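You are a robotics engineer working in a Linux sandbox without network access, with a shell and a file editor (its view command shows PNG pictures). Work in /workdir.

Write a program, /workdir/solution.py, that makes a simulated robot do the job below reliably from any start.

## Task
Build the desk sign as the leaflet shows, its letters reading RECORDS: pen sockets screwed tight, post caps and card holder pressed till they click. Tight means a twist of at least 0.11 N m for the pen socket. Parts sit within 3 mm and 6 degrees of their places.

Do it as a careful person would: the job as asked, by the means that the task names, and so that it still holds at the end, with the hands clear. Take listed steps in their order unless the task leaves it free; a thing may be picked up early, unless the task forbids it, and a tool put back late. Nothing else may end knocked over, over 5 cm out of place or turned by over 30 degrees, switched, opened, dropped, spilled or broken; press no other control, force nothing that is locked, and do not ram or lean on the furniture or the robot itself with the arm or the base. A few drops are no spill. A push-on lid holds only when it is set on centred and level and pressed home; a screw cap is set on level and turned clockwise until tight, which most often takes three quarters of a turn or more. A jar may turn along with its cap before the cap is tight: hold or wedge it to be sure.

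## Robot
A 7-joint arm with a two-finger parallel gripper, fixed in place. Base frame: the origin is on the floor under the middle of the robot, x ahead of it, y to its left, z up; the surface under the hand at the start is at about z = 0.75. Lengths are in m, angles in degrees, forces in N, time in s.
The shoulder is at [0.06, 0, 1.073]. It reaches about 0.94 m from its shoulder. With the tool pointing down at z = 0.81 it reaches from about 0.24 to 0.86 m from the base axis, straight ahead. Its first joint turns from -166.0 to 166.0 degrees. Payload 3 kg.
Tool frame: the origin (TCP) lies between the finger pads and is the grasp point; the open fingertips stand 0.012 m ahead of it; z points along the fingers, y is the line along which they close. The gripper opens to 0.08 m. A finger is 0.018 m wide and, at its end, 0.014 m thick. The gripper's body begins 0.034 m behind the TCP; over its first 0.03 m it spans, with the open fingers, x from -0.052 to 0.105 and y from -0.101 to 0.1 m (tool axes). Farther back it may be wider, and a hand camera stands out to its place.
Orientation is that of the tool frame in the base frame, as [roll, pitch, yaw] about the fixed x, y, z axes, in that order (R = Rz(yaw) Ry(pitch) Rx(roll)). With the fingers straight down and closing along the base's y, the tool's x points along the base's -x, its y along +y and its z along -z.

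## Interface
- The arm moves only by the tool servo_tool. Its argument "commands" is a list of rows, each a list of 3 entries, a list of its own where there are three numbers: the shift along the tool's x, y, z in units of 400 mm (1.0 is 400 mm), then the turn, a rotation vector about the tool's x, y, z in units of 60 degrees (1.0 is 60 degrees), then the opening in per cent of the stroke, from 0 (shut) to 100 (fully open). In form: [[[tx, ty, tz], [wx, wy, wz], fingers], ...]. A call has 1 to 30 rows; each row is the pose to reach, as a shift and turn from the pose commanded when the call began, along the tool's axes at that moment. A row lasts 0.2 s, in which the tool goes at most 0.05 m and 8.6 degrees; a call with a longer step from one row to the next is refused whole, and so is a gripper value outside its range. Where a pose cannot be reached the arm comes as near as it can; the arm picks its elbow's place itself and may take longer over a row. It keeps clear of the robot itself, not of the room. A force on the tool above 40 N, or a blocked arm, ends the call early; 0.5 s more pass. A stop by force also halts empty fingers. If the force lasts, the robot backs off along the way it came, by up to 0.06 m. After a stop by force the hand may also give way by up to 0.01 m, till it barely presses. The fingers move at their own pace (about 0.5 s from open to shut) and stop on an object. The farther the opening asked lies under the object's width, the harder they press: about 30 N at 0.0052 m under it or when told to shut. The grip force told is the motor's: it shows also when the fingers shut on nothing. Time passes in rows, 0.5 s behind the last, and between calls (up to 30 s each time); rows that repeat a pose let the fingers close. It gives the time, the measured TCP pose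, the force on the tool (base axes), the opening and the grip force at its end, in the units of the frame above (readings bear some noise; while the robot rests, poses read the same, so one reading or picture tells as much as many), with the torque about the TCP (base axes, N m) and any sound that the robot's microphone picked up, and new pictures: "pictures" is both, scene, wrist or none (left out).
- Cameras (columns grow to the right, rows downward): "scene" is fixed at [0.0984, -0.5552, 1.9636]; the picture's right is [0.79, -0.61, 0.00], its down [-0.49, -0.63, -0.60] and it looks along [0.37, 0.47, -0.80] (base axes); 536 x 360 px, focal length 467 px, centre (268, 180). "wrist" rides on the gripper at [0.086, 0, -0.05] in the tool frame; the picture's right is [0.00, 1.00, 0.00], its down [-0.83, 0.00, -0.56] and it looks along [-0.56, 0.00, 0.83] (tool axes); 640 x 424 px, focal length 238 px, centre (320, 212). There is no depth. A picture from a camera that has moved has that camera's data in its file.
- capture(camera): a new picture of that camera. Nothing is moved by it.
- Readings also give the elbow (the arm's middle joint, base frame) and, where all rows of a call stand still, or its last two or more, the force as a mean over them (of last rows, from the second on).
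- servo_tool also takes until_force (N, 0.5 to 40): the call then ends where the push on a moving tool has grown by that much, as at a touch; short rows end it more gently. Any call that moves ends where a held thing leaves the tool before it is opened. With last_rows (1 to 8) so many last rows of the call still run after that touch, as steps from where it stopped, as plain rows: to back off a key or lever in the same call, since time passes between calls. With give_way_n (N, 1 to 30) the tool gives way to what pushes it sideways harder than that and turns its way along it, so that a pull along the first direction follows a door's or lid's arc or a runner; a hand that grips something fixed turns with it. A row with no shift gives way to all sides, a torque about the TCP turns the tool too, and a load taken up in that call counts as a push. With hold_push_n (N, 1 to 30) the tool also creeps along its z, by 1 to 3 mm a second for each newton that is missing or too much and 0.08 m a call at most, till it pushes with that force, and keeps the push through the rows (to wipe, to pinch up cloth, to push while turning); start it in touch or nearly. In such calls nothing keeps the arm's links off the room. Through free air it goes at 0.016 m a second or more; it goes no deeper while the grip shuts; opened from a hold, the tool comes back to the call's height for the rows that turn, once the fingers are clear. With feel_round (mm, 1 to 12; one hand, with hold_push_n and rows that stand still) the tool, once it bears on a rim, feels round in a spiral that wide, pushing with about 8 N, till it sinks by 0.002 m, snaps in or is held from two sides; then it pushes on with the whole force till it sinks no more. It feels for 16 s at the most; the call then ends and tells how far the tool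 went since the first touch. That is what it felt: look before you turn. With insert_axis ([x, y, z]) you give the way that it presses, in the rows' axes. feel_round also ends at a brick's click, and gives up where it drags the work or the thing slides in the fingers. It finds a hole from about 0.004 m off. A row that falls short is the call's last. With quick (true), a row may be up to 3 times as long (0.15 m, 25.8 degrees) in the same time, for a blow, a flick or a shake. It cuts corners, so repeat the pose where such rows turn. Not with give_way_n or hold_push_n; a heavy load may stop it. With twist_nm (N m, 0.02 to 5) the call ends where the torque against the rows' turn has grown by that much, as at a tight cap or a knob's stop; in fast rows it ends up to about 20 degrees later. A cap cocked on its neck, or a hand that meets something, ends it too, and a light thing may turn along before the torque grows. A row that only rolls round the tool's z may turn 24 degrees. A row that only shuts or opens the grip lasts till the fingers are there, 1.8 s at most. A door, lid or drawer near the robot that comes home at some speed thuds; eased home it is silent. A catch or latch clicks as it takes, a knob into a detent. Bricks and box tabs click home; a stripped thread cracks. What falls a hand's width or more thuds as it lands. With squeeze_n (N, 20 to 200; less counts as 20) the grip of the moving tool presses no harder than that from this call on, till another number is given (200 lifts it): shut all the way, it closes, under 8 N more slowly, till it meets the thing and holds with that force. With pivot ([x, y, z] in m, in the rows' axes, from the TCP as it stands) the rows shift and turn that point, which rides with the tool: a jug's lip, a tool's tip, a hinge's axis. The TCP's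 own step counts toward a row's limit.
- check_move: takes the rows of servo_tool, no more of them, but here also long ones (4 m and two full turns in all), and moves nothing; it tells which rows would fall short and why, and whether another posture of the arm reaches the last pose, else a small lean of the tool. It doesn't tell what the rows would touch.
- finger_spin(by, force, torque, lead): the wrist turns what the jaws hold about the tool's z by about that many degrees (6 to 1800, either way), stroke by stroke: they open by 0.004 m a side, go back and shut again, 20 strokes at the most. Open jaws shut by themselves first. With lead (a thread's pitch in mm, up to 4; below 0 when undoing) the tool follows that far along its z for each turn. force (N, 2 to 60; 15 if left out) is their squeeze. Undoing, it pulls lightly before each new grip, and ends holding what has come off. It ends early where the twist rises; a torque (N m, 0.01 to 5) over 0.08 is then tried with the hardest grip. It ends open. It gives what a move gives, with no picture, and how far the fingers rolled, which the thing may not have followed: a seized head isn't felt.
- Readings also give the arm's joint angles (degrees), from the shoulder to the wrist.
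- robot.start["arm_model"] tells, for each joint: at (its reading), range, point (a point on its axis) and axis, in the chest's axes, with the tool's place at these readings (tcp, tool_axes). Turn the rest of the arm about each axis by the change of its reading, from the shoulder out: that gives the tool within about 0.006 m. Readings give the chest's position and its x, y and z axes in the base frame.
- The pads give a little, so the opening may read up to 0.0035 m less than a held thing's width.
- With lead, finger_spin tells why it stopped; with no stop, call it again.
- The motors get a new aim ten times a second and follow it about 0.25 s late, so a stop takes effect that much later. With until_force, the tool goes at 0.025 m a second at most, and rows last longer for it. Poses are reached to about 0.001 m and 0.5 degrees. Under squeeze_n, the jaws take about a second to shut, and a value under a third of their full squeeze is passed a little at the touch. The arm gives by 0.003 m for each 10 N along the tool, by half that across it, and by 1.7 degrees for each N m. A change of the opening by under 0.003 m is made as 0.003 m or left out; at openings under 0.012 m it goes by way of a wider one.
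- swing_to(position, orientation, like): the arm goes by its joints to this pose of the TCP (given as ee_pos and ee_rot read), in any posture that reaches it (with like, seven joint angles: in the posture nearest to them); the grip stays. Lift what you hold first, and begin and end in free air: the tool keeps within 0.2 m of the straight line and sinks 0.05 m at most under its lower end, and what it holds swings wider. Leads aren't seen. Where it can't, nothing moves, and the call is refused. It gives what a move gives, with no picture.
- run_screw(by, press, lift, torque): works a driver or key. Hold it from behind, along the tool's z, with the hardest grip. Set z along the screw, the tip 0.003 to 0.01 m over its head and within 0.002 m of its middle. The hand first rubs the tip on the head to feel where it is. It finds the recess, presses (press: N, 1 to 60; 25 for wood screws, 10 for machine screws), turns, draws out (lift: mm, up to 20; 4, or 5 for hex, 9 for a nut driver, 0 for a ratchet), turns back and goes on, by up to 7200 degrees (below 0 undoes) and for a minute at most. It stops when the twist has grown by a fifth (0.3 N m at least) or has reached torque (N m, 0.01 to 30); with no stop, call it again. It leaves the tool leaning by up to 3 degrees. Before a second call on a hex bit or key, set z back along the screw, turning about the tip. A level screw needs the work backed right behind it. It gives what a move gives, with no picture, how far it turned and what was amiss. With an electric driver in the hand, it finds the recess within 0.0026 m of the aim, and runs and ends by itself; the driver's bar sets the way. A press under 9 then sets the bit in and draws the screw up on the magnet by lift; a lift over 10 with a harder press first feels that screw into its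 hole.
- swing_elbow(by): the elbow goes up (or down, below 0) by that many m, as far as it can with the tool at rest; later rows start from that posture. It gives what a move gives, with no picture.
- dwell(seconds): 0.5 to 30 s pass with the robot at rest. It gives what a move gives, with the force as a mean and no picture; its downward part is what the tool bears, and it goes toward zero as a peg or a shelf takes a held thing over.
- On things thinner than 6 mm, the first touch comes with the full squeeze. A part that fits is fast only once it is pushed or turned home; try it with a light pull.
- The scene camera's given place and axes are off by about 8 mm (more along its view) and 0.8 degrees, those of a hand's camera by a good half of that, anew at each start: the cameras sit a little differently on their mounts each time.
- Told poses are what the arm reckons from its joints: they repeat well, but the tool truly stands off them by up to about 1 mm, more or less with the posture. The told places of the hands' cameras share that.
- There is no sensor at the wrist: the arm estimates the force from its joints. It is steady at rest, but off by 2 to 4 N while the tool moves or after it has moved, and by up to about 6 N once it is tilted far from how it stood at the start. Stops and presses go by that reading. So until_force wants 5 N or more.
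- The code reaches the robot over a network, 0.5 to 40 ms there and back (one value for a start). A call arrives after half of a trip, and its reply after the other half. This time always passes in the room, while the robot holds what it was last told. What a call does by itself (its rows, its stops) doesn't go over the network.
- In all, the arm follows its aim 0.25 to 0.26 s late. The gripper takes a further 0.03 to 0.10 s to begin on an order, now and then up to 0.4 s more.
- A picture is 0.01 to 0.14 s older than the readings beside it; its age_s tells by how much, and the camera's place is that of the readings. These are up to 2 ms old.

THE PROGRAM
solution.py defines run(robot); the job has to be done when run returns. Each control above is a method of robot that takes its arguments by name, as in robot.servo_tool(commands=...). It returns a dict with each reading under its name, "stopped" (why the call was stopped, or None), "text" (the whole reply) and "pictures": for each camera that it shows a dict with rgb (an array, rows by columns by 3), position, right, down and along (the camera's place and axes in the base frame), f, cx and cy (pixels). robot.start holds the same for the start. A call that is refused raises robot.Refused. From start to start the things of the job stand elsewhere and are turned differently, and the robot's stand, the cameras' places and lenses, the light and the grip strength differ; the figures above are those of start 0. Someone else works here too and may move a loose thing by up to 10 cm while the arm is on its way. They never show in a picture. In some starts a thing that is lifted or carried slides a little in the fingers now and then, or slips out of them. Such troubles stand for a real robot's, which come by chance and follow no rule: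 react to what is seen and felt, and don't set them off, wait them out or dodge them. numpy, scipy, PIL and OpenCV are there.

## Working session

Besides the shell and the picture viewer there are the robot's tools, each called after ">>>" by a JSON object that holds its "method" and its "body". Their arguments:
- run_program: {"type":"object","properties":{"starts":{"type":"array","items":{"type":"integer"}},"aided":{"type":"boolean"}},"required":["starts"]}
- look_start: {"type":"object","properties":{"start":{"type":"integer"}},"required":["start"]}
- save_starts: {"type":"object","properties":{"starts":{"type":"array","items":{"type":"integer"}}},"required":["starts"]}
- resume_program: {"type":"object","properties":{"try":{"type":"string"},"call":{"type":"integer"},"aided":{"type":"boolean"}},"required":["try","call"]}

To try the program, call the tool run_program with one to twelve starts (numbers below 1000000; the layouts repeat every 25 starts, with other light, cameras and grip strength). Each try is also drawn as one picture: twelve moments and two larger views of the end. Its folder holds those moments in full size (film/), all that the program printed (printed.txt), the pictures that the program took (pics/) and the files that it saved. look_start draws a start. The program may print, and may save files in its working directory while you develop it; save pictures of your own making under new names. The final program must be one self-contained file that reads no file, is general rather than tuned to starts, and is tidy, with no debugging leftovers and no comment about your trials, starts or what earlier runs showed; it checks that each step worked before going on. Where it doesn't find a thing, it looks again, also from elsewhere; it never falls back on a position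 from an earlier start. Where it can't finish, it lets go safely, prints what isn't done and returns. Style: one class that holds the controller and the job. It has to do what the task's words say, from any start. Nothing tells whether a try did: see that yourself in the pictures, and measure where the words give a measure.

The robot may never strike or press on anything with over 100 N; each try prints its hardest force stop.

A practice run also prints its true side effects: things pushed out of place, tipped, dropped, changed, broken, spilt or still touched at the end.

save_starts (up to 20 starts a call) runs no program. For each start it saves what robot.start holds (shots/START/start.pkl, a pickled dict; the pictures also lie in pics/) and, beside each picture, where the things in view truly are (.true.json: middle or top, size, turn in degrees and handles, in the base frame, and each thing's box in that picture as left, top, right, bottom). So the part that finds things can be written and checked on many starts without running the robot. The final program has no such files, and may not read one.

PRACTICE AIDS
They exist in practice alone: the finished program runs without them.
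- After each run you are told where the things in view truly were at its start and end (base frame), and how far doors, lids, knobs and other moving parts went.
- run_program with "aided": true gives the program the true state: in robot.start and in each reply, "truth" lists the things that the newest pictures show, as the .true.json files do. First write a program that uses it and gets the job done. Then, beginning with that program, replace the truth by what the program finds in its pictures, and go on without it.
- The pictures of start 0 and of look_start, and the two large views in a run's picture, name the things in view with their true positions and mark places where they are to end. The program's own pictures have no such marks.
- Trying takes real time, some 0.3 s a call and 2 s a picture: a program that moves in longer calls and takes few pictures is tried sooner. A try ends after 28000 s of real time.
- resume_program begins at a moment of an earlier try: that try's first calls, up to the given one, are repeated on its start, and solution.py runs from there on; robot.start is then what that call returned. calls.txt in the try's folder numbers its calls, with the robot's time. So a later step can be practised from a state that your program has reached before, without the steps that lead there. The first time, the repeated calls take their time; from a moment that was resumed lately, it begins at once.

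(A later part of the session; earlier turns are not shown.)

```bash
cd /workdir && cat src/a_geom.py src/b_shapes.py src/c_parts.py
```

```text
"""Builds the desk sign with one arm and the camera on its hand.

Every part is found by fitting its outline to wrist pictures, taken by a grip that is
checked against a model of the desk, stood up first if it lies, and set into the plinth.
Lengths are in m and angles in degrees; poses are 4 x 4 matrices in the base frame.
"""
import itertools

import cv2
import numpy as np
from scipy.optimize import linear_sum_assignment
from scipy.spatial.transform import Rotation

MM = 0.001
UP = np.array([0.0, 0.0, 1.0])


class Record:
    """Named values that belong together."""

    def __init__(self, **values):
        vars(self).update(values)


# ---------------------------------------------------------------- poses

def pose(p=(0, 0, 0), R=None):
    T = np.eye(4)
    T[:3, 3] = p
    if R is not None:
        T[:3, :3] = R
    return T


def turn(axis, angle):
    """The pose that turns by angle about 'x', 'y' or 'z'."""
    i, j = {'x': (1, 2), 'y': (2, 0), 'z': (0, 1)}[axis]
    T = np.eye(4)
    T[i, i] = T[j, j] = np.cos(np.radians(angle))
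    T[j, i] = np.sin(np.radians(angle))
    T[i, j] = -T[j, i]
    return T


def at(x=0.0, y=0.0, z=0.0, yaw=0.0):
    """A level pose, its place given in mm."""
    return pose(np.array([x, y, z]) * MM) @ turn('z', yaw)


def inverse(T):
    return pose(-T[:3, :3].T @ T[:3, 3], T[:3, :3].T)


def place(T, points):
    return np.asarray(points) @ T[:3, :3].T + T[:3, 3]


def shifted(T, by):
    return pose(T[:3, 3] + by, T[:3, :3])


def nudged(T, twist, centre):
    """T after a shift twist[:3] and a turn twist[3:] (radians) about centre."""
    R = Rotation.from_rotvec(twist[3:]).as_matrix()
    return pose(centre + twist[:3] - R @ centre, R) @ T


def turn_between(A, B):
    """The rotation vector (base axes, degrees) that takes the axes of A to those of B."""
    return Rotation.from_matrix(B[:3, :3] @ A[:3, :3].T).as_rotvec(degrees=True)


def heading(v):
    return np.degrees(np.arctan2(v[1], v[0]))


def wrap(angle):
    return (angle + 180.0) % 360.0 - 180.0


def norm(v):
    return np.linalg.norm(v, axis=-1)


def unit(v):
    return v / np.maximum(norm(v), 1e-12)[..., None]


def hand(p, yaw, tilt=0.0):
    """Fingers down with the camera looking along yaw; tilt swings the fingers that way."""
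    return pose(p) @ turn('z', yaw) @ turn('y', 180.0 - tilt)


# ---------------------------------------------------------------- shapes
# A shape is a set of edge points (for pictures) and of boxes (for hiding and for clearance).
# An edge row holds: point, direction, the two faces' normals, the least and the most of those
# faces that look at the camera while the edge shows, and the side on which it is brighter.

SHARP, OUTLINE, HOLLOW = (1, 2), (1, 1), (2, 2)


def edge_rows(a, b, first, second, rule, bright=(0, 0, 0), step=2.0):
    a, b = np.array(a, float), np.array(b, float)
    length = norm(b - a)
    step = step if length < 4.5 else min(step, length / 10)
    count = max(1, int((length - 1.0) / step))
    share = 0.5 + (np.arange(count) - (count - 1) / 2) * step / length
    rest = np.r_[(b - a) / length, first, second, rule, bright]
    return np.c_[(a + share[:, None] * (b - a)) * MM, np.tile(rest, (count, 1))]


def sides(outline):
    """For an anticlockwise outline: each side's ends, its normal and that of the side before."""
    outline = np.array(outline, float)
    run = unit(np.roll(outline, -1, 0) - outline)
    out = np.c_[run[:, 1], -run[:, 0], np.zeros(len(run))]
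    return zip(outline, np.roll(outline, -1, 0), out, np.roll(out, 1, 0))


def rectangle(w, d, x=0.0, y=0.0):
    return [(x + i * w / 2, y + j * d / 2) for i, j in ((-1, -1), (1, -1), (1, 1), (-1, 1))]


def circle(d, x=0.0, y=0.0):
    a = np.arange(32) * np.pi / 16
    return np.c_[x + d / 2 * np.cos(a), y + d / 2 * np.sin(a)]


def prism(outline, low, high, step=2.0):
    upright = OUTLINE if len(outline) > 16 else SHARP
    return np.vstack([rows for a, b, out, before in sides(outline) for rows in (
        edge_rows([*a, high], [*b, high], out, UP, SHARP, step=step),
        edge_rows([*a, low], [*b, low], out, -UP, SHARP, step=step),
        edge_rows([*a, low], [*a, high], out, before, upright, step=step))])


def barrel(lower, upper, low, high):
    """The outline of a round stretch that goes from the lower diameter to the upper."""
    return np.vstack([edge_rows([*a * lower, low], [*a * upper, high], out, before, OUTLINE, step=3)
                      for a, _, out, before in sides(circle(1))])


def mouth(outline, z, facing=UP):
    """The rim of a hole."""
    return np.vstack([edge_rows([*a, z], [*b, z], facing, facing, HOLLOW)
                      for a, b, _, _ in sides(outline)])


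def recess(outline, floor, rim):
    """The border of a recess's pale floor, as it shows from steeply enough above."""
    rows = []
    for a, b, out, _ in sides(outline):
        slope = (rim - floor) / np.ptp(np.array(outline) @ out[:2])
        rows += [edge_rows([*a, floor], [*b, floor], -out, UP + slope * out, HOLLOW, -out, 2.5),
                 edge_rows([*a, rim], [*b, rim], -out, UP - slope * out, OUTLINE, -out, 2.5)]
    return np.vstack(rows)


def moved_edges(T, rows):
    rows = rows.copy()
    rows[:, :3] = place(T, rows[:, :3])
    for k in (3, 6, 9, 14):
        rows[:, k:k + 3] = rows[:, k:k + 3] @ T[:3, :3].T
    return rows


def box(x, y, z, frame=np.eye(4)):
    """A box between the given bounds (mm): its pose, with the half sizes in the last row."""
    bounds = np.array([x, y, z], float) * MM
    B = frame @ pose(bounds.mean(1))
    B[3, :3] = np.ptp(bounds, axis=1) / 2
    return B[None]


def block(w, d, low, high, frame=np.eye(4)):
    return box((-w / 2, w / 2), (-d / 2, d / 2), (low, high), frame)


def drum(d, low, high, frame=np.eye(4)):
    return np.vstack([block(0.94 * d, 0.46 * d, low, high, frame @ turn('z', a))
                      for a in (0, 45, 90, 135)])


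def moved_boxes(T, boxes):
    """The boxes as they stand for a pose T, or for each of a stack of poses."""
    out = T[..., None, :, :3] @ boxes[..., :3, :]
    out[..., :3, 3] += T[..., None, :3, 3]
    out[..., 3, :] = boxes[..., 3, :]
    return out


def corners(boxes):
    signs = np.array(list(itertools.product((-1, 1), repeat=3)))
    offsets = np.einsum('bij,bkj->bki', boxes[:, :3, :3], signs * boxes[:, None, 3, :3])
    return (boxes[:, None, :3, 3] + offsets).reshape(-1, 3)


def hidden(eye, points, boxes, grow=0.0):
    """Which points some box hides from the eye."""
    if not len(boxes) or not len(points):
        return np.zeros(len(points), bool)
    middle = points.mean(0)
    sight = middle - eye
    rel = boxes[:, :3, 3] - eye
    off = rel - np.clip(rel @ sight / (sight @ sight), 0, 1)[:, None] * sight
    boxes = boxes[norm(off) < norm(boxes[:, 3, :3]) + norm(points - middle).max() + abs(grow)]
    R, half = boxes[:, :3, :3], boxes[:, None, 3, :3] + grow
    start = np.einsum('bi,bij->bj', eye - boxes[:, :3, 3], R)[:, None]
    run = (points - eye) @ R + 1e-12
    a, b = (-half - start) / run, (half - start) / run
    enter, leave = np.minimum(a, b).max(-1), np.maximum(a, b).min(-1)
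    return ((enter < leave) & (enter < 1) & (leave > 0)).any(0)


def box_gaps(A, B):
    """How far apart two equally long lists of boxes are at least, pair by pair."""
    a, b = A[:, :3, :3].swapaxes(1, 2), B[:, :3, :3].swapaxes(1, 2)
    across = np.cross(a[:, :, None], b[:, None]).reshape(-1, 9, 3)
    across = np.where(norm(across)[..., None] > 1e-3, unit(across), a[:, :1])
    axes = np.concatenate([a, b, across], 1)
    apart = np.abs(axes @ (B[:, :3, 3] - A[:, :3, 3])[..., None])
    for S in (A, B):
        apart = apart - np.abs(axes @ S[:, :3, :3]) @ S[:, 3, :3, None]
    return apart[..., 0].max(1)


def point_gaps(points, boxes):
    """The distance from each point to each box."""
    local = np.tensordot(points, boxes[:, :3, :3], (-1, 1))
    local = local - np.einsum('bi,bij->bj', boxes[:, :3, 3], boxes[:, :3, :3])
    return norm(np.maximum(np.abs(local) - boxes[:, 3, :3], 0))


def clearance(movers, boxes, enough):
    """For each set of moving boxes, its least gap to the fixed boxes, up to enough."""
    gaps = np.full(len(movers), float(enough))
    rough = point_gaps(movers[..., :3, 3], boxes) - norm(movers[..., 3, :3])[..., None]
    which, own, other = np.nonzero(rough < enough)
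    for k in range(0, len(which), 20000):
        some = slice(k, k + 20000)
        np.minimum.at(gaps, which[some], box_gaps(movers[which[some], own[some]], boxes[other[some]]))
    return gaps


# ---------------------------------------------------------------- the things
# Sizes are in mm. A thing's frame has its origin under its middle, z up and y to its back.

DESK = 0.75
NO_BOXES = np.zeros((0, 4, 4))
SAME = np.eye(4)[None]


def make_shape(edges, boxes, hides_itself=False, round=False, **more):
    boxes = np.vstack(boxes)
    ends = corners(boxes)
    return Record(edges=np.vstack(edges), boxes=boxes, hides_itself=hides_itself, round=round,
                  centre=(ends.min(0) + ends.max(0)) / 2, size=np.ptp(ends, axis=0), **more)


PLINTH_TOP, TRAY_TOP = 24, 14
SLOTS = [(40 * k, -60) for k in range(-3, 4)]
STUDS = [(76, -6), (130, -6)]
POST_HOLES = [(-89.5, 58), (89.5, 58)]
POT_SEAT, HOLDER_SEAT, INKPOT_SEAT = (-126, -6), (-51, -6), (20, -6)

PLINTH = make_shape(
    [recess(rectangle(27, 17, *slot), 14, 22) for slot in SLOTS]
    + [recess(rectangle(19.4, 19.4, *hole), 8, 22) for hole in POST_HOLES]
    + [recess(outline, 16, 22) for outline in (
        circle(37, *POT_SEAT), rectangle(51, 31.2, *HOLDER_SEAT), rectangle(32, 25.1, *INKPOT_SEAT))]
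    + [moved_edges(at(*stud), prism(circle(6.2), PLINTH_TOP, 32.3)[::2]) for stud in STUDS],
    [block(320, 160, 0, PLINTH_TOP)] + [block(6, 6, 0, 33, at(*stud)) for stud in STUDS])

LETTER_TRAY = make_shape([prism(rectangle(260, 240), 0, TRAY_TOP, 4)], [block(260, 240, 0, TRAY_TOP)])
FITTINGS_TRAY = make_shape(
    [LETTER_TRAY.edges, prism(rectangle(109, 29, -65, 85), TRAY_TOP, 32, 4),
     prism(rectangle(109, 29, 70, 85), TRAY_TOP, 50, 4)],
    [LETTER_TRAY.boxes, block(110, 30, 0, 32, at(-65, 85)), block(110, 30, 0, 50, at(70, 85))], True)

SLOPE = turn('x', 52.5)
LEAFLET = make_shape(
    [moved_edges(SLOPE, edge_rows([*a, 4], [*b, 4], UP, UP, HOLLOW, -out, 4))
     for a, b, out, _ in sides(rectangle(425, 320, 0, 162))],
    [box((-214, 214), (0, 335), (-200, 5), SLOPE)])

# Seen from the plinth: the desk, and the room that the hand leaves to what else stands on it.
SURROUNDINGS = np.vstack([
    box((-1500, 1500), (-500, 900), (-100, 0)), box((0, 400), (0, 470), (0, 110), at(494, -55, 0, -5)),
    box((-900, -533), (150, 420), (0, 90)), box((-900, 900), (360, 900), (0, 330))])


def spins(step):
    return np.array([turn('z', angle) for angle in range(0, 360, step)])


def with_flip(poses, height):
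    """The poses, and the same with the part end over end."""
    return np.vstack([poses, poses @ at(z=height) @ turn('x', 180)])


def jaw_faces(width, breadth, low, high, heights, frame=np.eye(4), cost=0.0):
    """Two faces to grip, width apart along the frame's y; the heights are where on them."""
    return Record(width=width * MM, breadth=breadth, low=low, high=high, heights=heights, frame=frame, cost=cost)


def make_part(name, count, colour, edges, boxes, twins, faces, ways=SAME, hides_itself=False, **more):
    """Twins are the turns that leave a part the same; ways are those that only keep its outline."""
    more = {'fill': 0.75, 'squeeze': 200, 'bother': 6, 'labels': ' ', 'prints': [], 'tells': [], **more}
    return make_shape(edges, boxes, hides_itself, len(twins) > 4, name=name, count=count, colour=colour,
                      twins=twins, ways=ways, faces=faces, cache={}, **more)


ACROSS = turn('z', 90)
HOLDER_SECTION = [(-15, 0), (15, 0), (15, 34), (7, 34), (7, 12), (-7, 12), (-7, 34), (-15, 34)]

SOCKET = make_part(
    'pen socket', 2, 'brass', [prism(circle(22), 0, 48)], [drum(22, 0, 48)], spins(15),
    [jaw_faces(22, 8, 0, 48, (8, 16, 24, 32, 40)),
     jaw_faces(48, 16, -8, 8, (0,), at(z=24) @ turn('x', 90), 1.5)], with_flip(SAME, 48))
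POST = make_part(
    'post', 2, 'steel', [prism(rectangle(18, 18), 0, 88, 3)], [block(18, 18, 0, 88)], SAME,
    [jaw_faces(18, 18, 0, 88, (10, 27, 44, 61, 78), frame, cost) for frame, cost in ((np.eye(4), 0), (ACROSS, 0.3))],
    with_flip(spins(90), 88), fill=0.2)
PLATE = make_part(
    'name plate', 1, 'teal', [prism(rectangle(172, 5), 0, 60, 4)], [block(172, 5, 0, 60)], spins(180),
    [jaw_faces(5, 130, 0, 60, (10, 30, 48), at(-21))], with_flip(SAME, 60), fill=0.4, bother=np.inf)
CAP = make_part(
    'post cap', 2, 'brass', [prism(rectangle(25, 25), 0, 14)], [block(25, 25, 0, 14)], spins(90),
    [jaw_faces(25, 25, 0, 14, (7,))], with_flip(SAME, 14))
HOLDER = make_part(
    'card holder', 1, 'grey', [moved_edges(ACROSS @ turn('x', 90), prism(HOLDER_SECTION, -25, 25))],
    [block(50, 30, 0, 12), box((-25, 25), (-15, -7), (0, 34)), box((-25, 25), (7, 15), (0, 34))], spins(180),
    [jaw_faces(30, 50, 0, 34, (10, 17, 24)), jaw_faces(50, 30, 0, 34, (10, 17), ACROSS, 2.0)],
    hides_itself=True)
INKPOT = make_part(
    'inkpot', 1, 'violet', [prism(rectangle(29, 22.3), 0, 37), prism(circle(21), 37, 53.5)],
    [block(30, 23, 0, 38), drum(21, 38, 54)], spins(180),
    [jaw_faces(23, 28, 0, 37, (12, 20, 28)), jaw_faces(30, 21, 0, 37, (12, 20, 28), ACROSS, 0.3)],
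    hides_itself=True, fill=0.3)
POT = make_part(
    'clip pot', 1, 'orange', [prism(circle(35.7), 0, 34)], [drum(36, 0, 34)], spins(15),
    [jaw_faces(36, 8, 0, 34, (10, 17, 24))], with_flip(SAME, 34))
PACK = make_part(
    'card pack', 1, 'mint', [prism(rectangle(88, 12), 0, 52, 3)], [block(88, 12, 0, 52)], spins(180),
    [jaw_faces(12, 88, 0, 52, (10, 26, 42)), jaw_faces(52, 12, -44, 44, (-32, 0, 32), at(z=26) @ turn('y', 90) @ ACROSS, 3.0)],
    with_flip(SAME, 52), squeeze=20)
LETTER = make_part(
    'letter', 7, 'ivory', [prism(rectangle(25.8, 15.8), 0, 44)], [block(26, 16, 0, 44)], SAME,
    [jaw_faces(16, 26, 0, 44, (7, 14, 22, 30, 37)), jaw_faces(26, 16, 0, 44, (7, 14, 22, 30, 37), ACROSS, 0.3)],
    with_flip(spins(180), 44))
RED_PEN, BLUE_PEN = (make_part(
    f'{colour} pen', 1, colour, [barrel(10, 10, 16, 100), barrel(10, 7.4, 100, 131), mouth(circle(7), 131.5)],
    [drum(10, 0, 132)], spins(15), [jaw_faces(10, 8, 0, 132, (66, 92, 112))], with_flip(SAME, 132), bother=10)
    for colour in ('red', 'blue'))
PARTS = [PLATE, PACK, RED_PEN, BLUE_PEN, POST, INKPOT, POT, SOCKET, CAP, HOLDER, LETTER]

# Where the trays have seats for parts: the tray, the part and its pose in the tray.
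BERTHS = ([(0, LETTER, at(x, -85, 8)) for x in (-90, -30, 30, 90)] + [(0, LETTER, at(x, -20, 8)) for x in (-60, 0, 60)]
          + [(0, POST, at(x, 48, 8)) for x in (-95, -40)]
          + [(0, PLATE, at(0, 100, 8)), (1, PACK, at(-65, 85, 18))]
          + [(1, pen, at(x, 85, 18)) for x in (39, 99) for pen in (RED_PEN, BLUE_PEN)])
```

```bash
cd /workdir && cat src/d_vision.py src/e_arm.py
```

```text
# ---------------------------------------------------------------- pictures

# How far a fit may go from where it starts: shifts (mm) and turns (degrees), by x, y and z.
FREE, FLAT = (5, 5, 5, 10, 10, 10), (5, 5, 0.01, 0.01, 0.01, 10)


def make_view(picture, tool=None, gap=0.0):
    """A picture, as brightness and two hues, with its camera's told pose."""
    axes = np.array([picture['right'], picture['down'], picture['along']]).T
    told = pose(picture['position'], Rotation.from_matrix(axes).as_matrix())
    rgb = cv2.GaussianBlur(picture['rgb'].astype(np.float32), (0, 0), 0.7)
    hues = -np.diff(np.log(rgb + 20), axis=2)
    fingers = NO_BOXES if tool is None else moved_boxes(tool, finger_boxes(gap))
    return Record(rgb=picture['rgb'], image=np.dstack([1.7 * rgb.mean(2), 90 * hues]), told=told, T=told, tool=tool,
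                  f=picture['f'], centre=np.array([picture['cx'], picture['cy']]) - 0.5, fingers=fingers,
                  gains=np.ones(3), maps={})


def project(view, points):
    """Pixels of the points; those behind the camera land far outside the picture."""
    c = (points - view.T[:3, 3]) @ view.T[:3, :3]
    return np.where(c[..., 2:] > 0.01, c[..., :2] / np.maximum(c[..., 2:], 0.01) * view.f + view.centre, -999)


def in_frame(view, pixels, border=3):
    h, w = view.image.shape[:2]
    return ((pixels > border) & (pixels < np.array([w, h]) - 1 - border)).all(-1)


def sample(image, pixels):
    """The image at a two-dimensional array of pixels."""
    return cv2.remap(image, pixels.astype(np.float32), None, cv2.INTER_LINEAR)


def in_sight(view, points, blockers):
    eye = view.T[:3, 3]
    return (in_frame(view, project(view, points)) & ~hidden(eye, points, view.fingers, 0.5 * MM)
            & ~hidden(eye, points, blockers, -0.5 * MM))


def edges_in_view(shape, T, view, blockers, most=None):
    """The shape's edge points that show, with their pixels and normals in the picture.

    Bright is the side of the normal on which an edge is brighter, where that is known, and
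    inward the side on which the shape lies, where the edge is part of its outline.
    """
    rows = shape.edges
    sight = place(inverse(T), view.T[:3, 3]) - rows[:, :3]
    facing = ((rows[:, 6:9] * sight).sum(1) > 0).astype(int) + ((rows[:, 9:12] * sight).sum(1) > 0)
    keep = np.flatnonzero((facing >= rows[:, 12]) & (facing <= rows[:, 13]))
    if most and len(keep) > most:
        keep = keep[np.linspace(0, len(keep) - 1, most).astype(int)]
    X, whole = place(T, rows[keep, :3]), len(keep)
    shows = in_sight(view, X, blockers)
    if shape.hides_itself:
        shows &= ~hidden(view.T[:3, 3], X, moved_boxes(T, shape.boxes), -0.7 * MM)
    rows, facing, X = rows[keep[shows]], facing[keep[shows]], X[shows]
    steps = np.array([0 * X, rows[:, 3:6], rows[:, 14:17], -rows[:, 6:9] - rows[:, 9:12]])
    pixels, along, bright, inward = project(view, X + MM * steps @ T[:3, :3].T)
    normal = unit(along - pixels)[:, ::-1] * [-1, 1]
    bright, inward = (np.sign(((side - pixels) * normal).sum(1)) for side in (bright, inward))
    return Record(X=X, pixels=pixels, normal=normal, bright=bright, inward=inward * (facing == 1),
                  share=len(X) / max(whole, 1))


def seek_edges(view, edges, reach):
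    """For each point, how far along its normal the picture has an edge, and how clear it is."""
    steps = np.arange(-reach - 2, reach + 3)
    line = edges.pixels[:, None] + steps[:, None] * edges.normal[:, None]
    aside = edges.normal[:, None, ::-1] * [1, -1]
    before, on, after = (sample(view.image, line + k * aside) for k in (-1, 0, 1))
    profile = (before + on + after) / 3
    across, along = (profile[:, 2:] - profile[:, :-2]) / 2, (after - before)[:, 2:-2] / 2
    strength = norm(across) * (across[..., 0] * edges.bright[:, None] >= 0)
    left, mid, right = strength[:, :-2], strength[:, 1:-1], strength[:, 2:]
    square = np.maximum(mid ** 2 - 3 * norm(along) ** 2, 0)
    clear = square / (square + 4.0 ** 2) * (mid >= left) * (mid > right)
    best = (clear * mid ** 0.25 * np.exp(-0.5 * (steps[2:-2] / reach) ** 2)).argmax(1)
    left, mid, right, clear = (a[np.arange(len(best)), best] for a in (left, mid, right, clear))
    offset = best - reach + np.clip(0.5 * (right - left) / np.maximum(2 * mid - left - right, 1e-6), -1, 1)
    return offset, clear


def edge_equations(shape, T, view, blockers, reach):
    """Misfits (pixels) of the shape's edges, how each grows as its point moves, and weights."""
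    edges = edges_in_view(shape, T, view, blockers, 400)
    if not len(edges.X):
        return edges.X, edges.X, np.zeros(0), np.zeros(0)
    offset, clear = seek_edges(view, edges, reach)
    c = place(inverse(view.T), edges.X)
    rate = view.f / c[:, 2:] * np.c_[edges.normal, -(edges.normal * c[:, :2]).sum(1) / c[:, 2]]
    return edges.X, rate @ view.T[:3, :3].T, offset, clear / (1 + (offset / (0.35 * reach)) ** 2)


def fit(shape, T, views, blockers, leeway, reaches=(4, 3, 3, 2, 2, 2), axes=np.eye(3), barred=np.zeros(3)):
    """Moves the pose T, but not along barred, till the shape's edges lie on those of the pictures.

    Gives the pose, and the share of the edge points that found their edge.
    """
    hold = np.kron(np.eye(2), axes) / (np.array(leeway) * np.repeat([MM, np.radians(1)], 3))
    hold = np.c_[hold, np.r_[0, 0, 0, 1e4 * shape.round * T[:3, 2]], np.r_[1e6 * barred, 0, 0, 0]]
    hold, gone, match = hold @ hold.T, np.zeros(6), 0.0
    for reach in reaches:
        centre = place(T, shape.centre)
        found = [edge_equations(shape, T, view, blockers, reach) for view in views]
        if sum(len(X) for X, _, _, _ in found) < 8:
            return T, 0.0
        X, rate, offset, weight = (np.concatenate(part) for part in zip(*found))
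        J = np.c_[rate, np.cross(X - centre, rate)]
        twist = np.linalg.solve(J.T * weight @ J + hold, J.T @ (weight * offset) - hold @ gone)
        T, gone, match = nudged(T, twist, centre), gone + twist, np.mean(np.minimum(1.5 * weight, 1))
    return T, match


def sighted(shape, T, view, blockers, doubt, turning, axes=np.eye(3)):
    """The pose T as one picture corrects it, and the share of the edges that match.

    A picture tells well in which direction a thing is, but not how far. That is settled by how
    much T is in doubt along each of the axes (mm).
    """
    sight = (place(T, shape.centre) - view.T[:3, 3]) @ axes
    return fit(shape, T, [view], blockers, (4, 4, 4, *turning), (5, 4, 3, 2, 2), axes, axes @ unit(sight / np.square(doubt)))


def fit_mount(shape, T, views, mount, reaches):
    """Fits the pose of a shape on the desk and the camera's true place on the hand together."""
    freedom = np.eye(12)[:, [0, 1, 5, 6, 7, 8, 9, 10, 11]]
    for reach in reaches:
        H, g = np.diag(np.tile(np.repeat([10 * MM, np.radians(1.0)], 3) ** -2.0, 2)), np.zeros(12)
        for view in views:
            view.T = view.told @ mount
            X, rate, offset, weight = edge_equations(shape, T, view, NO_BOXES, reach)
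            own = rate @ view.T[:3, :3]
            J = np.c_[rate, np.cross(X - T[:3, 3], rate), -own, -np.cross(place(inverse(view.T), X), own)]
            H, g = H + J.T * weight @ J, g + J.T @ (weight * offset)
        twist = freedom @ np.linalg.solve(freedom.T @ H @ freedom, freedom.T @ g)
        T, mount = nudged(T, twist[:6], T[:3, 3]), mount @ nudged(np.eye(4), twist[6:], np.zeros(3))
    for view in views:
        view.T = view.told @ mount
    return T, mount


def ramp(x, low, high):
    return np.clip((x - low) / (high - low), 0, 1)


WOOD = np.array([170.0, 138.0, 94.0])   # the colours are scaled so that the trays have this one
PAINTS = {                              # of log(red / green), log(green / blue) and brightness
    'brass': lambda a, b, y: ramp(b - 1.5 * a, 0.22, 0.42) * ramp(b, 0.35, 0.55) * ramp(a, -0.1, -0.02),
    'orange': lambda a, b, y: ramp(a, 0.52, 0.68) * ramp(b / np.maximum(a, 0.1), 0.4, 0.55),
    'red': lambda a, b, y: ramp(a - b, 0.2, 0.5) * ramp(b, -0.15, -0.03),
    'violet': lambda a, b, y: ramp(a - 2 * b, 0.15, 0.45) * ramp(a + 0.1 * b, 0.02, 0.12) * ramp(b, 0.12, 0),
    'blue': lambda a, b, y: ramp(b, -0.15, -0.35) * ramp(a, 0.25, 0.1),
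    'teal': lambda a, b, y: ramp(a, -0.08, -0.22) * ramp(b, -0.3, -0.15),
    'mint': lambda a, b, y: ramp(b - a, 0.15, 0.25) * ramp(a, 0.02, -0.05) * ramp(b, 0.04, 0.12),
    'ivory': lambda a, b, y: ramp(a + b, 0.45, 0.3) * ramp(b, -0.06, 0.03) * ramp(a, -0.12, -0.05) * ramp(y, 55, 85),
    'grey': lambda a, b, y: ramp(a + b, 0.35, 0.18) * ramp(a + b, -0.45, -0.3) * ramp(y, 40, 65),
    'steel': lambda a, b, y: ramp(a + b, 0.45, 0.25) * ramp(a + b, -0.5, -0.3) * ramp(y, 50, 80)}


def paint(view, colour):
    """At each pixel, how like the colour it is, from 0 to 255."""
    if colour not in view.maps:
        rgb = cv2.GaussianBlur(view.rgb.astype(np.float32), (0, 0), 0.8) * view.gains.astype(np.float32)
        a, b = -np.diff(np.log(rgb + 8), axis=2).transpose(2, 0, 1)
        like = (255 * PAINTS[colour](a, b, rgb.mean(2))).astype(np.uint8)
        view.maps[colour] = cv2.morphologyEx(like, cv2.MORPH_CLOSE, np.ones((5, 5), np.uint8))
    return view.maps[colour]


def edge_field(view):
    """At each pixel, how clear an edge is and its doubled angle, as a vector."""
    if 'edges' not in view.maps:
        gx, gy = (cv2.Sobel(view.image, -1, 1 - k, k, scale=1 / 8) for k in (0, 1))
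        xx, yy, xy = (cv2.GaussianBlur((a * b).sum(-1), (0, 0), 0.8) for a, b in ((gx, gx), (gy, gy), (gx, gy)))
        field = np.dstack([xx - yy, 2 * xy]) / (xx + yy + 7.0 ** 2)[..., None]
        view.maps['edges'] = cv2.GaussianBlur(field, (0, 0), 0.8)
    return view.maps['edges']


def votes(shape, T, views, blockers, shifts, most=70):
    """For each shift of T, how well the shape's edges and its colour meet those of the pictures."""
    total, count = np.zeros(len(shifts)), 0.2 * most
    for view in views:
        edges = edges_in_view(shape, T, view, blockers, most)
        if len(edges.X):
            c = np.float32(place(inverse(view.T), edges.X)) + np.float32(shifts @ view.T[:3, :3])[:, None]
            pixels, (u, v) = c[..., :2] / c[..., 2:] * view.f + view.centre, edges.normal.T
            total += sample(edge_field(view), pixels).reshape(len(shifts), -1) @ np.c_[u * u - v * v, 2 * u * v].ravel()
            count += len(edges.X)
            if hasattr(shape, 'colour'):
                like, step = paint(view, shape.colour), 2.5 * edges.normal
                total += (sample(like, pixels + step) / 255 - sample(like, pixels - step) / 255) @ edges.inward
    return total / count


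def grid(half, step, heights=(0,)):
    """Shifts up to half (mm) either way, at some heights."""
    line = np.arange(-int(half / step), int(half / step) + 1) * step
    return np.array(list(itertools.product(line, line, heights))) * MM


def best_start(shape, poses, views, blockers, shifts, most=70):
    """The one of the poses, shifted, that the pictures vote for, and its vote."""
    tallies = np.array([votes(shape, T, views, blockers, shifts, most) for T in poses])
    k, j = np.unravel_index(tallies.argmax(), tallies.shape)
    return shifted(poses[k], shifts[j]), tallies[k, j]

# ---------------------------------------------------------------- the arm

CAMERA = pose((0.086, 0, -0.05)) @ turn('y', -34.2) @ turn('z', 90)     # on the hand, as told
FINGERTIP, WIDE = 12 * MM, 80 * MM
HAND_BODY = np.vstack([
    box((-22, 22), (-102, 102), (-50, -34)), box((-27, 27), (-102, 102), (-70, -50)),
    box((-33, 33), (-102, 102), (-105, -70)), box((-45, 45), (-92, 92), (-155, -100)),
    box((-53, -20), (-32, 32), (-85, -43)), box((25, 85), (-9, 9), (-92, -58)), box((-17, 17), (-12, 12), (-28, 1), CAMERA)])
SHUT_FINGERS = np.vstack([box((-wide, wide), (0, side * thick), z) for side in (-1, 1)
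                          for wide, thick, z in ((9.5, 14.7, (-9, 12.3)), (11, 21, (-21, -9)), (11, 27, (-40, -21)))])


def finger_boxes(gap):
    """The fingers at an opening, or at each of a list of openings."""
    boxes = np.tile(SHUT_FINGERS, np.shape(gap) + (1, 1, 1))
    boxes[..., 1, 3] += np.multiply.outer(gap, np.sign(SHUT_FINGERS[:, 1, 3])) / 2
    return boxes


def arm_model(start):
    """The joints' axes and the tool's pose at the start readings, in the base frame."""
    model = start['arm_model']
    chest = pose(start['chest position'], Rotation.from_matrix(np.array(start['chest axes']).T).as_matrix())
    tool = pose(model['tcp'], Rotation.from_matrix(np.array(model['tool_axes']).T).as_matrix())
    axes = unit(np.array(model['axis'])) @ chest[:3, :3].T
    return Record(axes=axes, points=place(chest, model['point']), tool=chest @ tool,
                  skews=np.cross(axes[:, None], -np.eye(3)),
                  angles=np.array(model['at']), limits=np.array(model['range']).T)


def forward(arm, q):
    """For a stack of joint angles: the tool's poses, the joints' axes and points on them."""
    R, p = np.tile(np.eye(3), (len(q), 1, 1)), np.zeros((len(q), 3))
    axes, points = [], []
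    for angle, axis, K, point in zip(np.radians(q - arm.angles).T, arm.axes, arm.skews, arm.points):
        axes.append(R @ axis)
        points.append(R @ point + p)
        R = R @ (np.eye(3) + np.sin(angle)[:, None, None] * K + (1 - np.cos(angle))[:, None, None] * (K @ K))
        p = points[-1] - R @ point
    T = np.tile(np.eye(4), (len(q), 1, 1))
    T[:, :3, :3], T[:, :3, 3] = R, p
    return T @ arm.tool, np.stack(axes, 1), np.stack(points, 1)


def follow(arm, q, paths):
    """The joint angles along paths (step, path, 4, 4) with the least joint motion, and the miss."""
    q, trail, miss = np.array(q, float), [], 0.0
    for goals in paths:
        for _ in range(3):
            T, axes, points = forward(arm, q)
            error = np.c_[goals[:, :3, 3] - T[:, :3, 3],
                          0.5 * np.cross(T[:, :3, :3], goals[:, :3, :3], axis=1).sum(2)]
            J = np.concatenate([np.cross(axes, T[:, None, :3, 3] - points), axes], 2)
            step = (J @ np.linalg.solve(J.swapaxes(1, 2) @ J + 1e-4 * np.eye(6), error[..., None]))[..., 0]
            q = q + np.clip(np.degrees(step), -25, 25)
        trail.append(q)
        miss = np.maximum(miss, norm(error))
    return np.array(trail), miss


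def joint_room(arm, q):
    """How many degrees the joints are from their ends, and elbow and wrist from being straight."""
    room = np.minimum(q - arm.limits[0], arm.limits[1] - q).min(-1)
    return np.minimum(room, np.minimum(q[..., 3] - 30, q[..., 5] - 6))


def arm_clearance(arm, q, boxes):
    """The least gap of the forearm and wrist, taken as balls, to the boxes."""
    T, axes, points = forward(arm, q)
    elbow, wrist, along, side = points[:, 3], points[:, 4], axes[:, 4], axes[:, 5]
    housing = [T[:, :3, 3] - back * T[:, :3, 2] for back in (0.16, 0.19, 0.22, 0.245)]
    balls = [(elbow, 0.10), (wrist - 0.33 * along, 0.08), (wrist - 0.25 * along, 0.07), (wrist, 0.058),
             ((wrist + housing[1]) / 2, 0.06)] + [(centre, 0.052) for centre in housing]
    balls += [(wrist + 0.072 * side - back * along, 0.058) for back in (0, 0.06, 0.12, 0.18)]
    centres, radii = zip(*balls)
    return (point_gaps(np.stack(centres, 1), boxes).min(2) - radii).min(1)


def yaw_and_lean(T):
    """A hand pose as the yaw of the upright hand and the turn that then leans it."""
    axis = np.cross(-UP, T[:3, 2])
    lean = unit(axis) * np.arctan2(norm(axis), -T[2, 2])
    yaw = heading(-Rotation.from_rotvec(-lean).apply(T[:3, 0]))
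    return yaw, turn('z', -yaw)[:3, :3] @ lean


def blend(A, B, shares, long_way=False):
    """Poses between two poses of the hand: straight in place, even in yaw and in lean."""
    (yaw_a, lean_a), (yaw_b, lean_b) = yaw_and_lean(A), yaw_and_lean(B)
    swing = wrap(yaw_b - yaw_a)
    swing -= long_way * np.copysign(360, swing)
    shares = np.asarray(shares, float)[:, None]
    R = (Rotation.from_rotvec((yaw_a + shares * swing) * UP, degrees=True)
         * Rotation.from_rotvec(lean_a + shares * (lean_b - lean_a)) * Rotation.from_rotvec([0, np.pi, 0]))
    out = np.tile(np.eye(4), (len(shares), 1, 1))
    out[:, :3, :3], out[:, :3, 3] = R.as_matrix(), A[:3, 3] + shares * (B[:3, 3] - A[:3, 3])
    return out


def waypoints(A, B, long_way=False, stride=0.035, swing=7.0):
    """The poses from A (left out) to B, at most stride and swing apart."""
    rough = blend(A, B, np.linspace(0, 1, 9), long_way)
    angle = 8 * max(norm(turn_between(a, b)) for a, b in zip(rough, rough[1:]))
    count = max(1, int(np.ceil(max(norm(B[:3, 3] - A[:3, 3]) / stride, angle / swing))))
    return blend(A, B, np.arange(1, count + 1) / count, long_way)


def postures(arm, tools):
    """Joint angles for each tool pose with the elbow up, and how much room the joints have."""
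    paths, seeds = [], []
    for T in tools:
        bearing = heading(T[:3, 3] - arm.points[0])
        yaw = bearing + np.clip(wrap(yaw_and_lean(T)[0] - bearing - 45), -160, 160) + 45
        seeds.append([bearing, 25, 0, 120, 0, 35, bearing - yaw])
        paths.append(blend(hand(T[:3, 3], yaw), T, [0, 0, 0.2, 0.4, 0.6, 0.8, 1, 1]))
    paths = np.array(paths).swapaxes(0, 1)
    q = follow(arm, seeds, paths[:-1])[0][-1]
    trail, miss = follow(arm, q, paths[-1:])
    return trail[-1], np.where(miss < 0.002, joint_room(arm, trail[-1]), -99)
```

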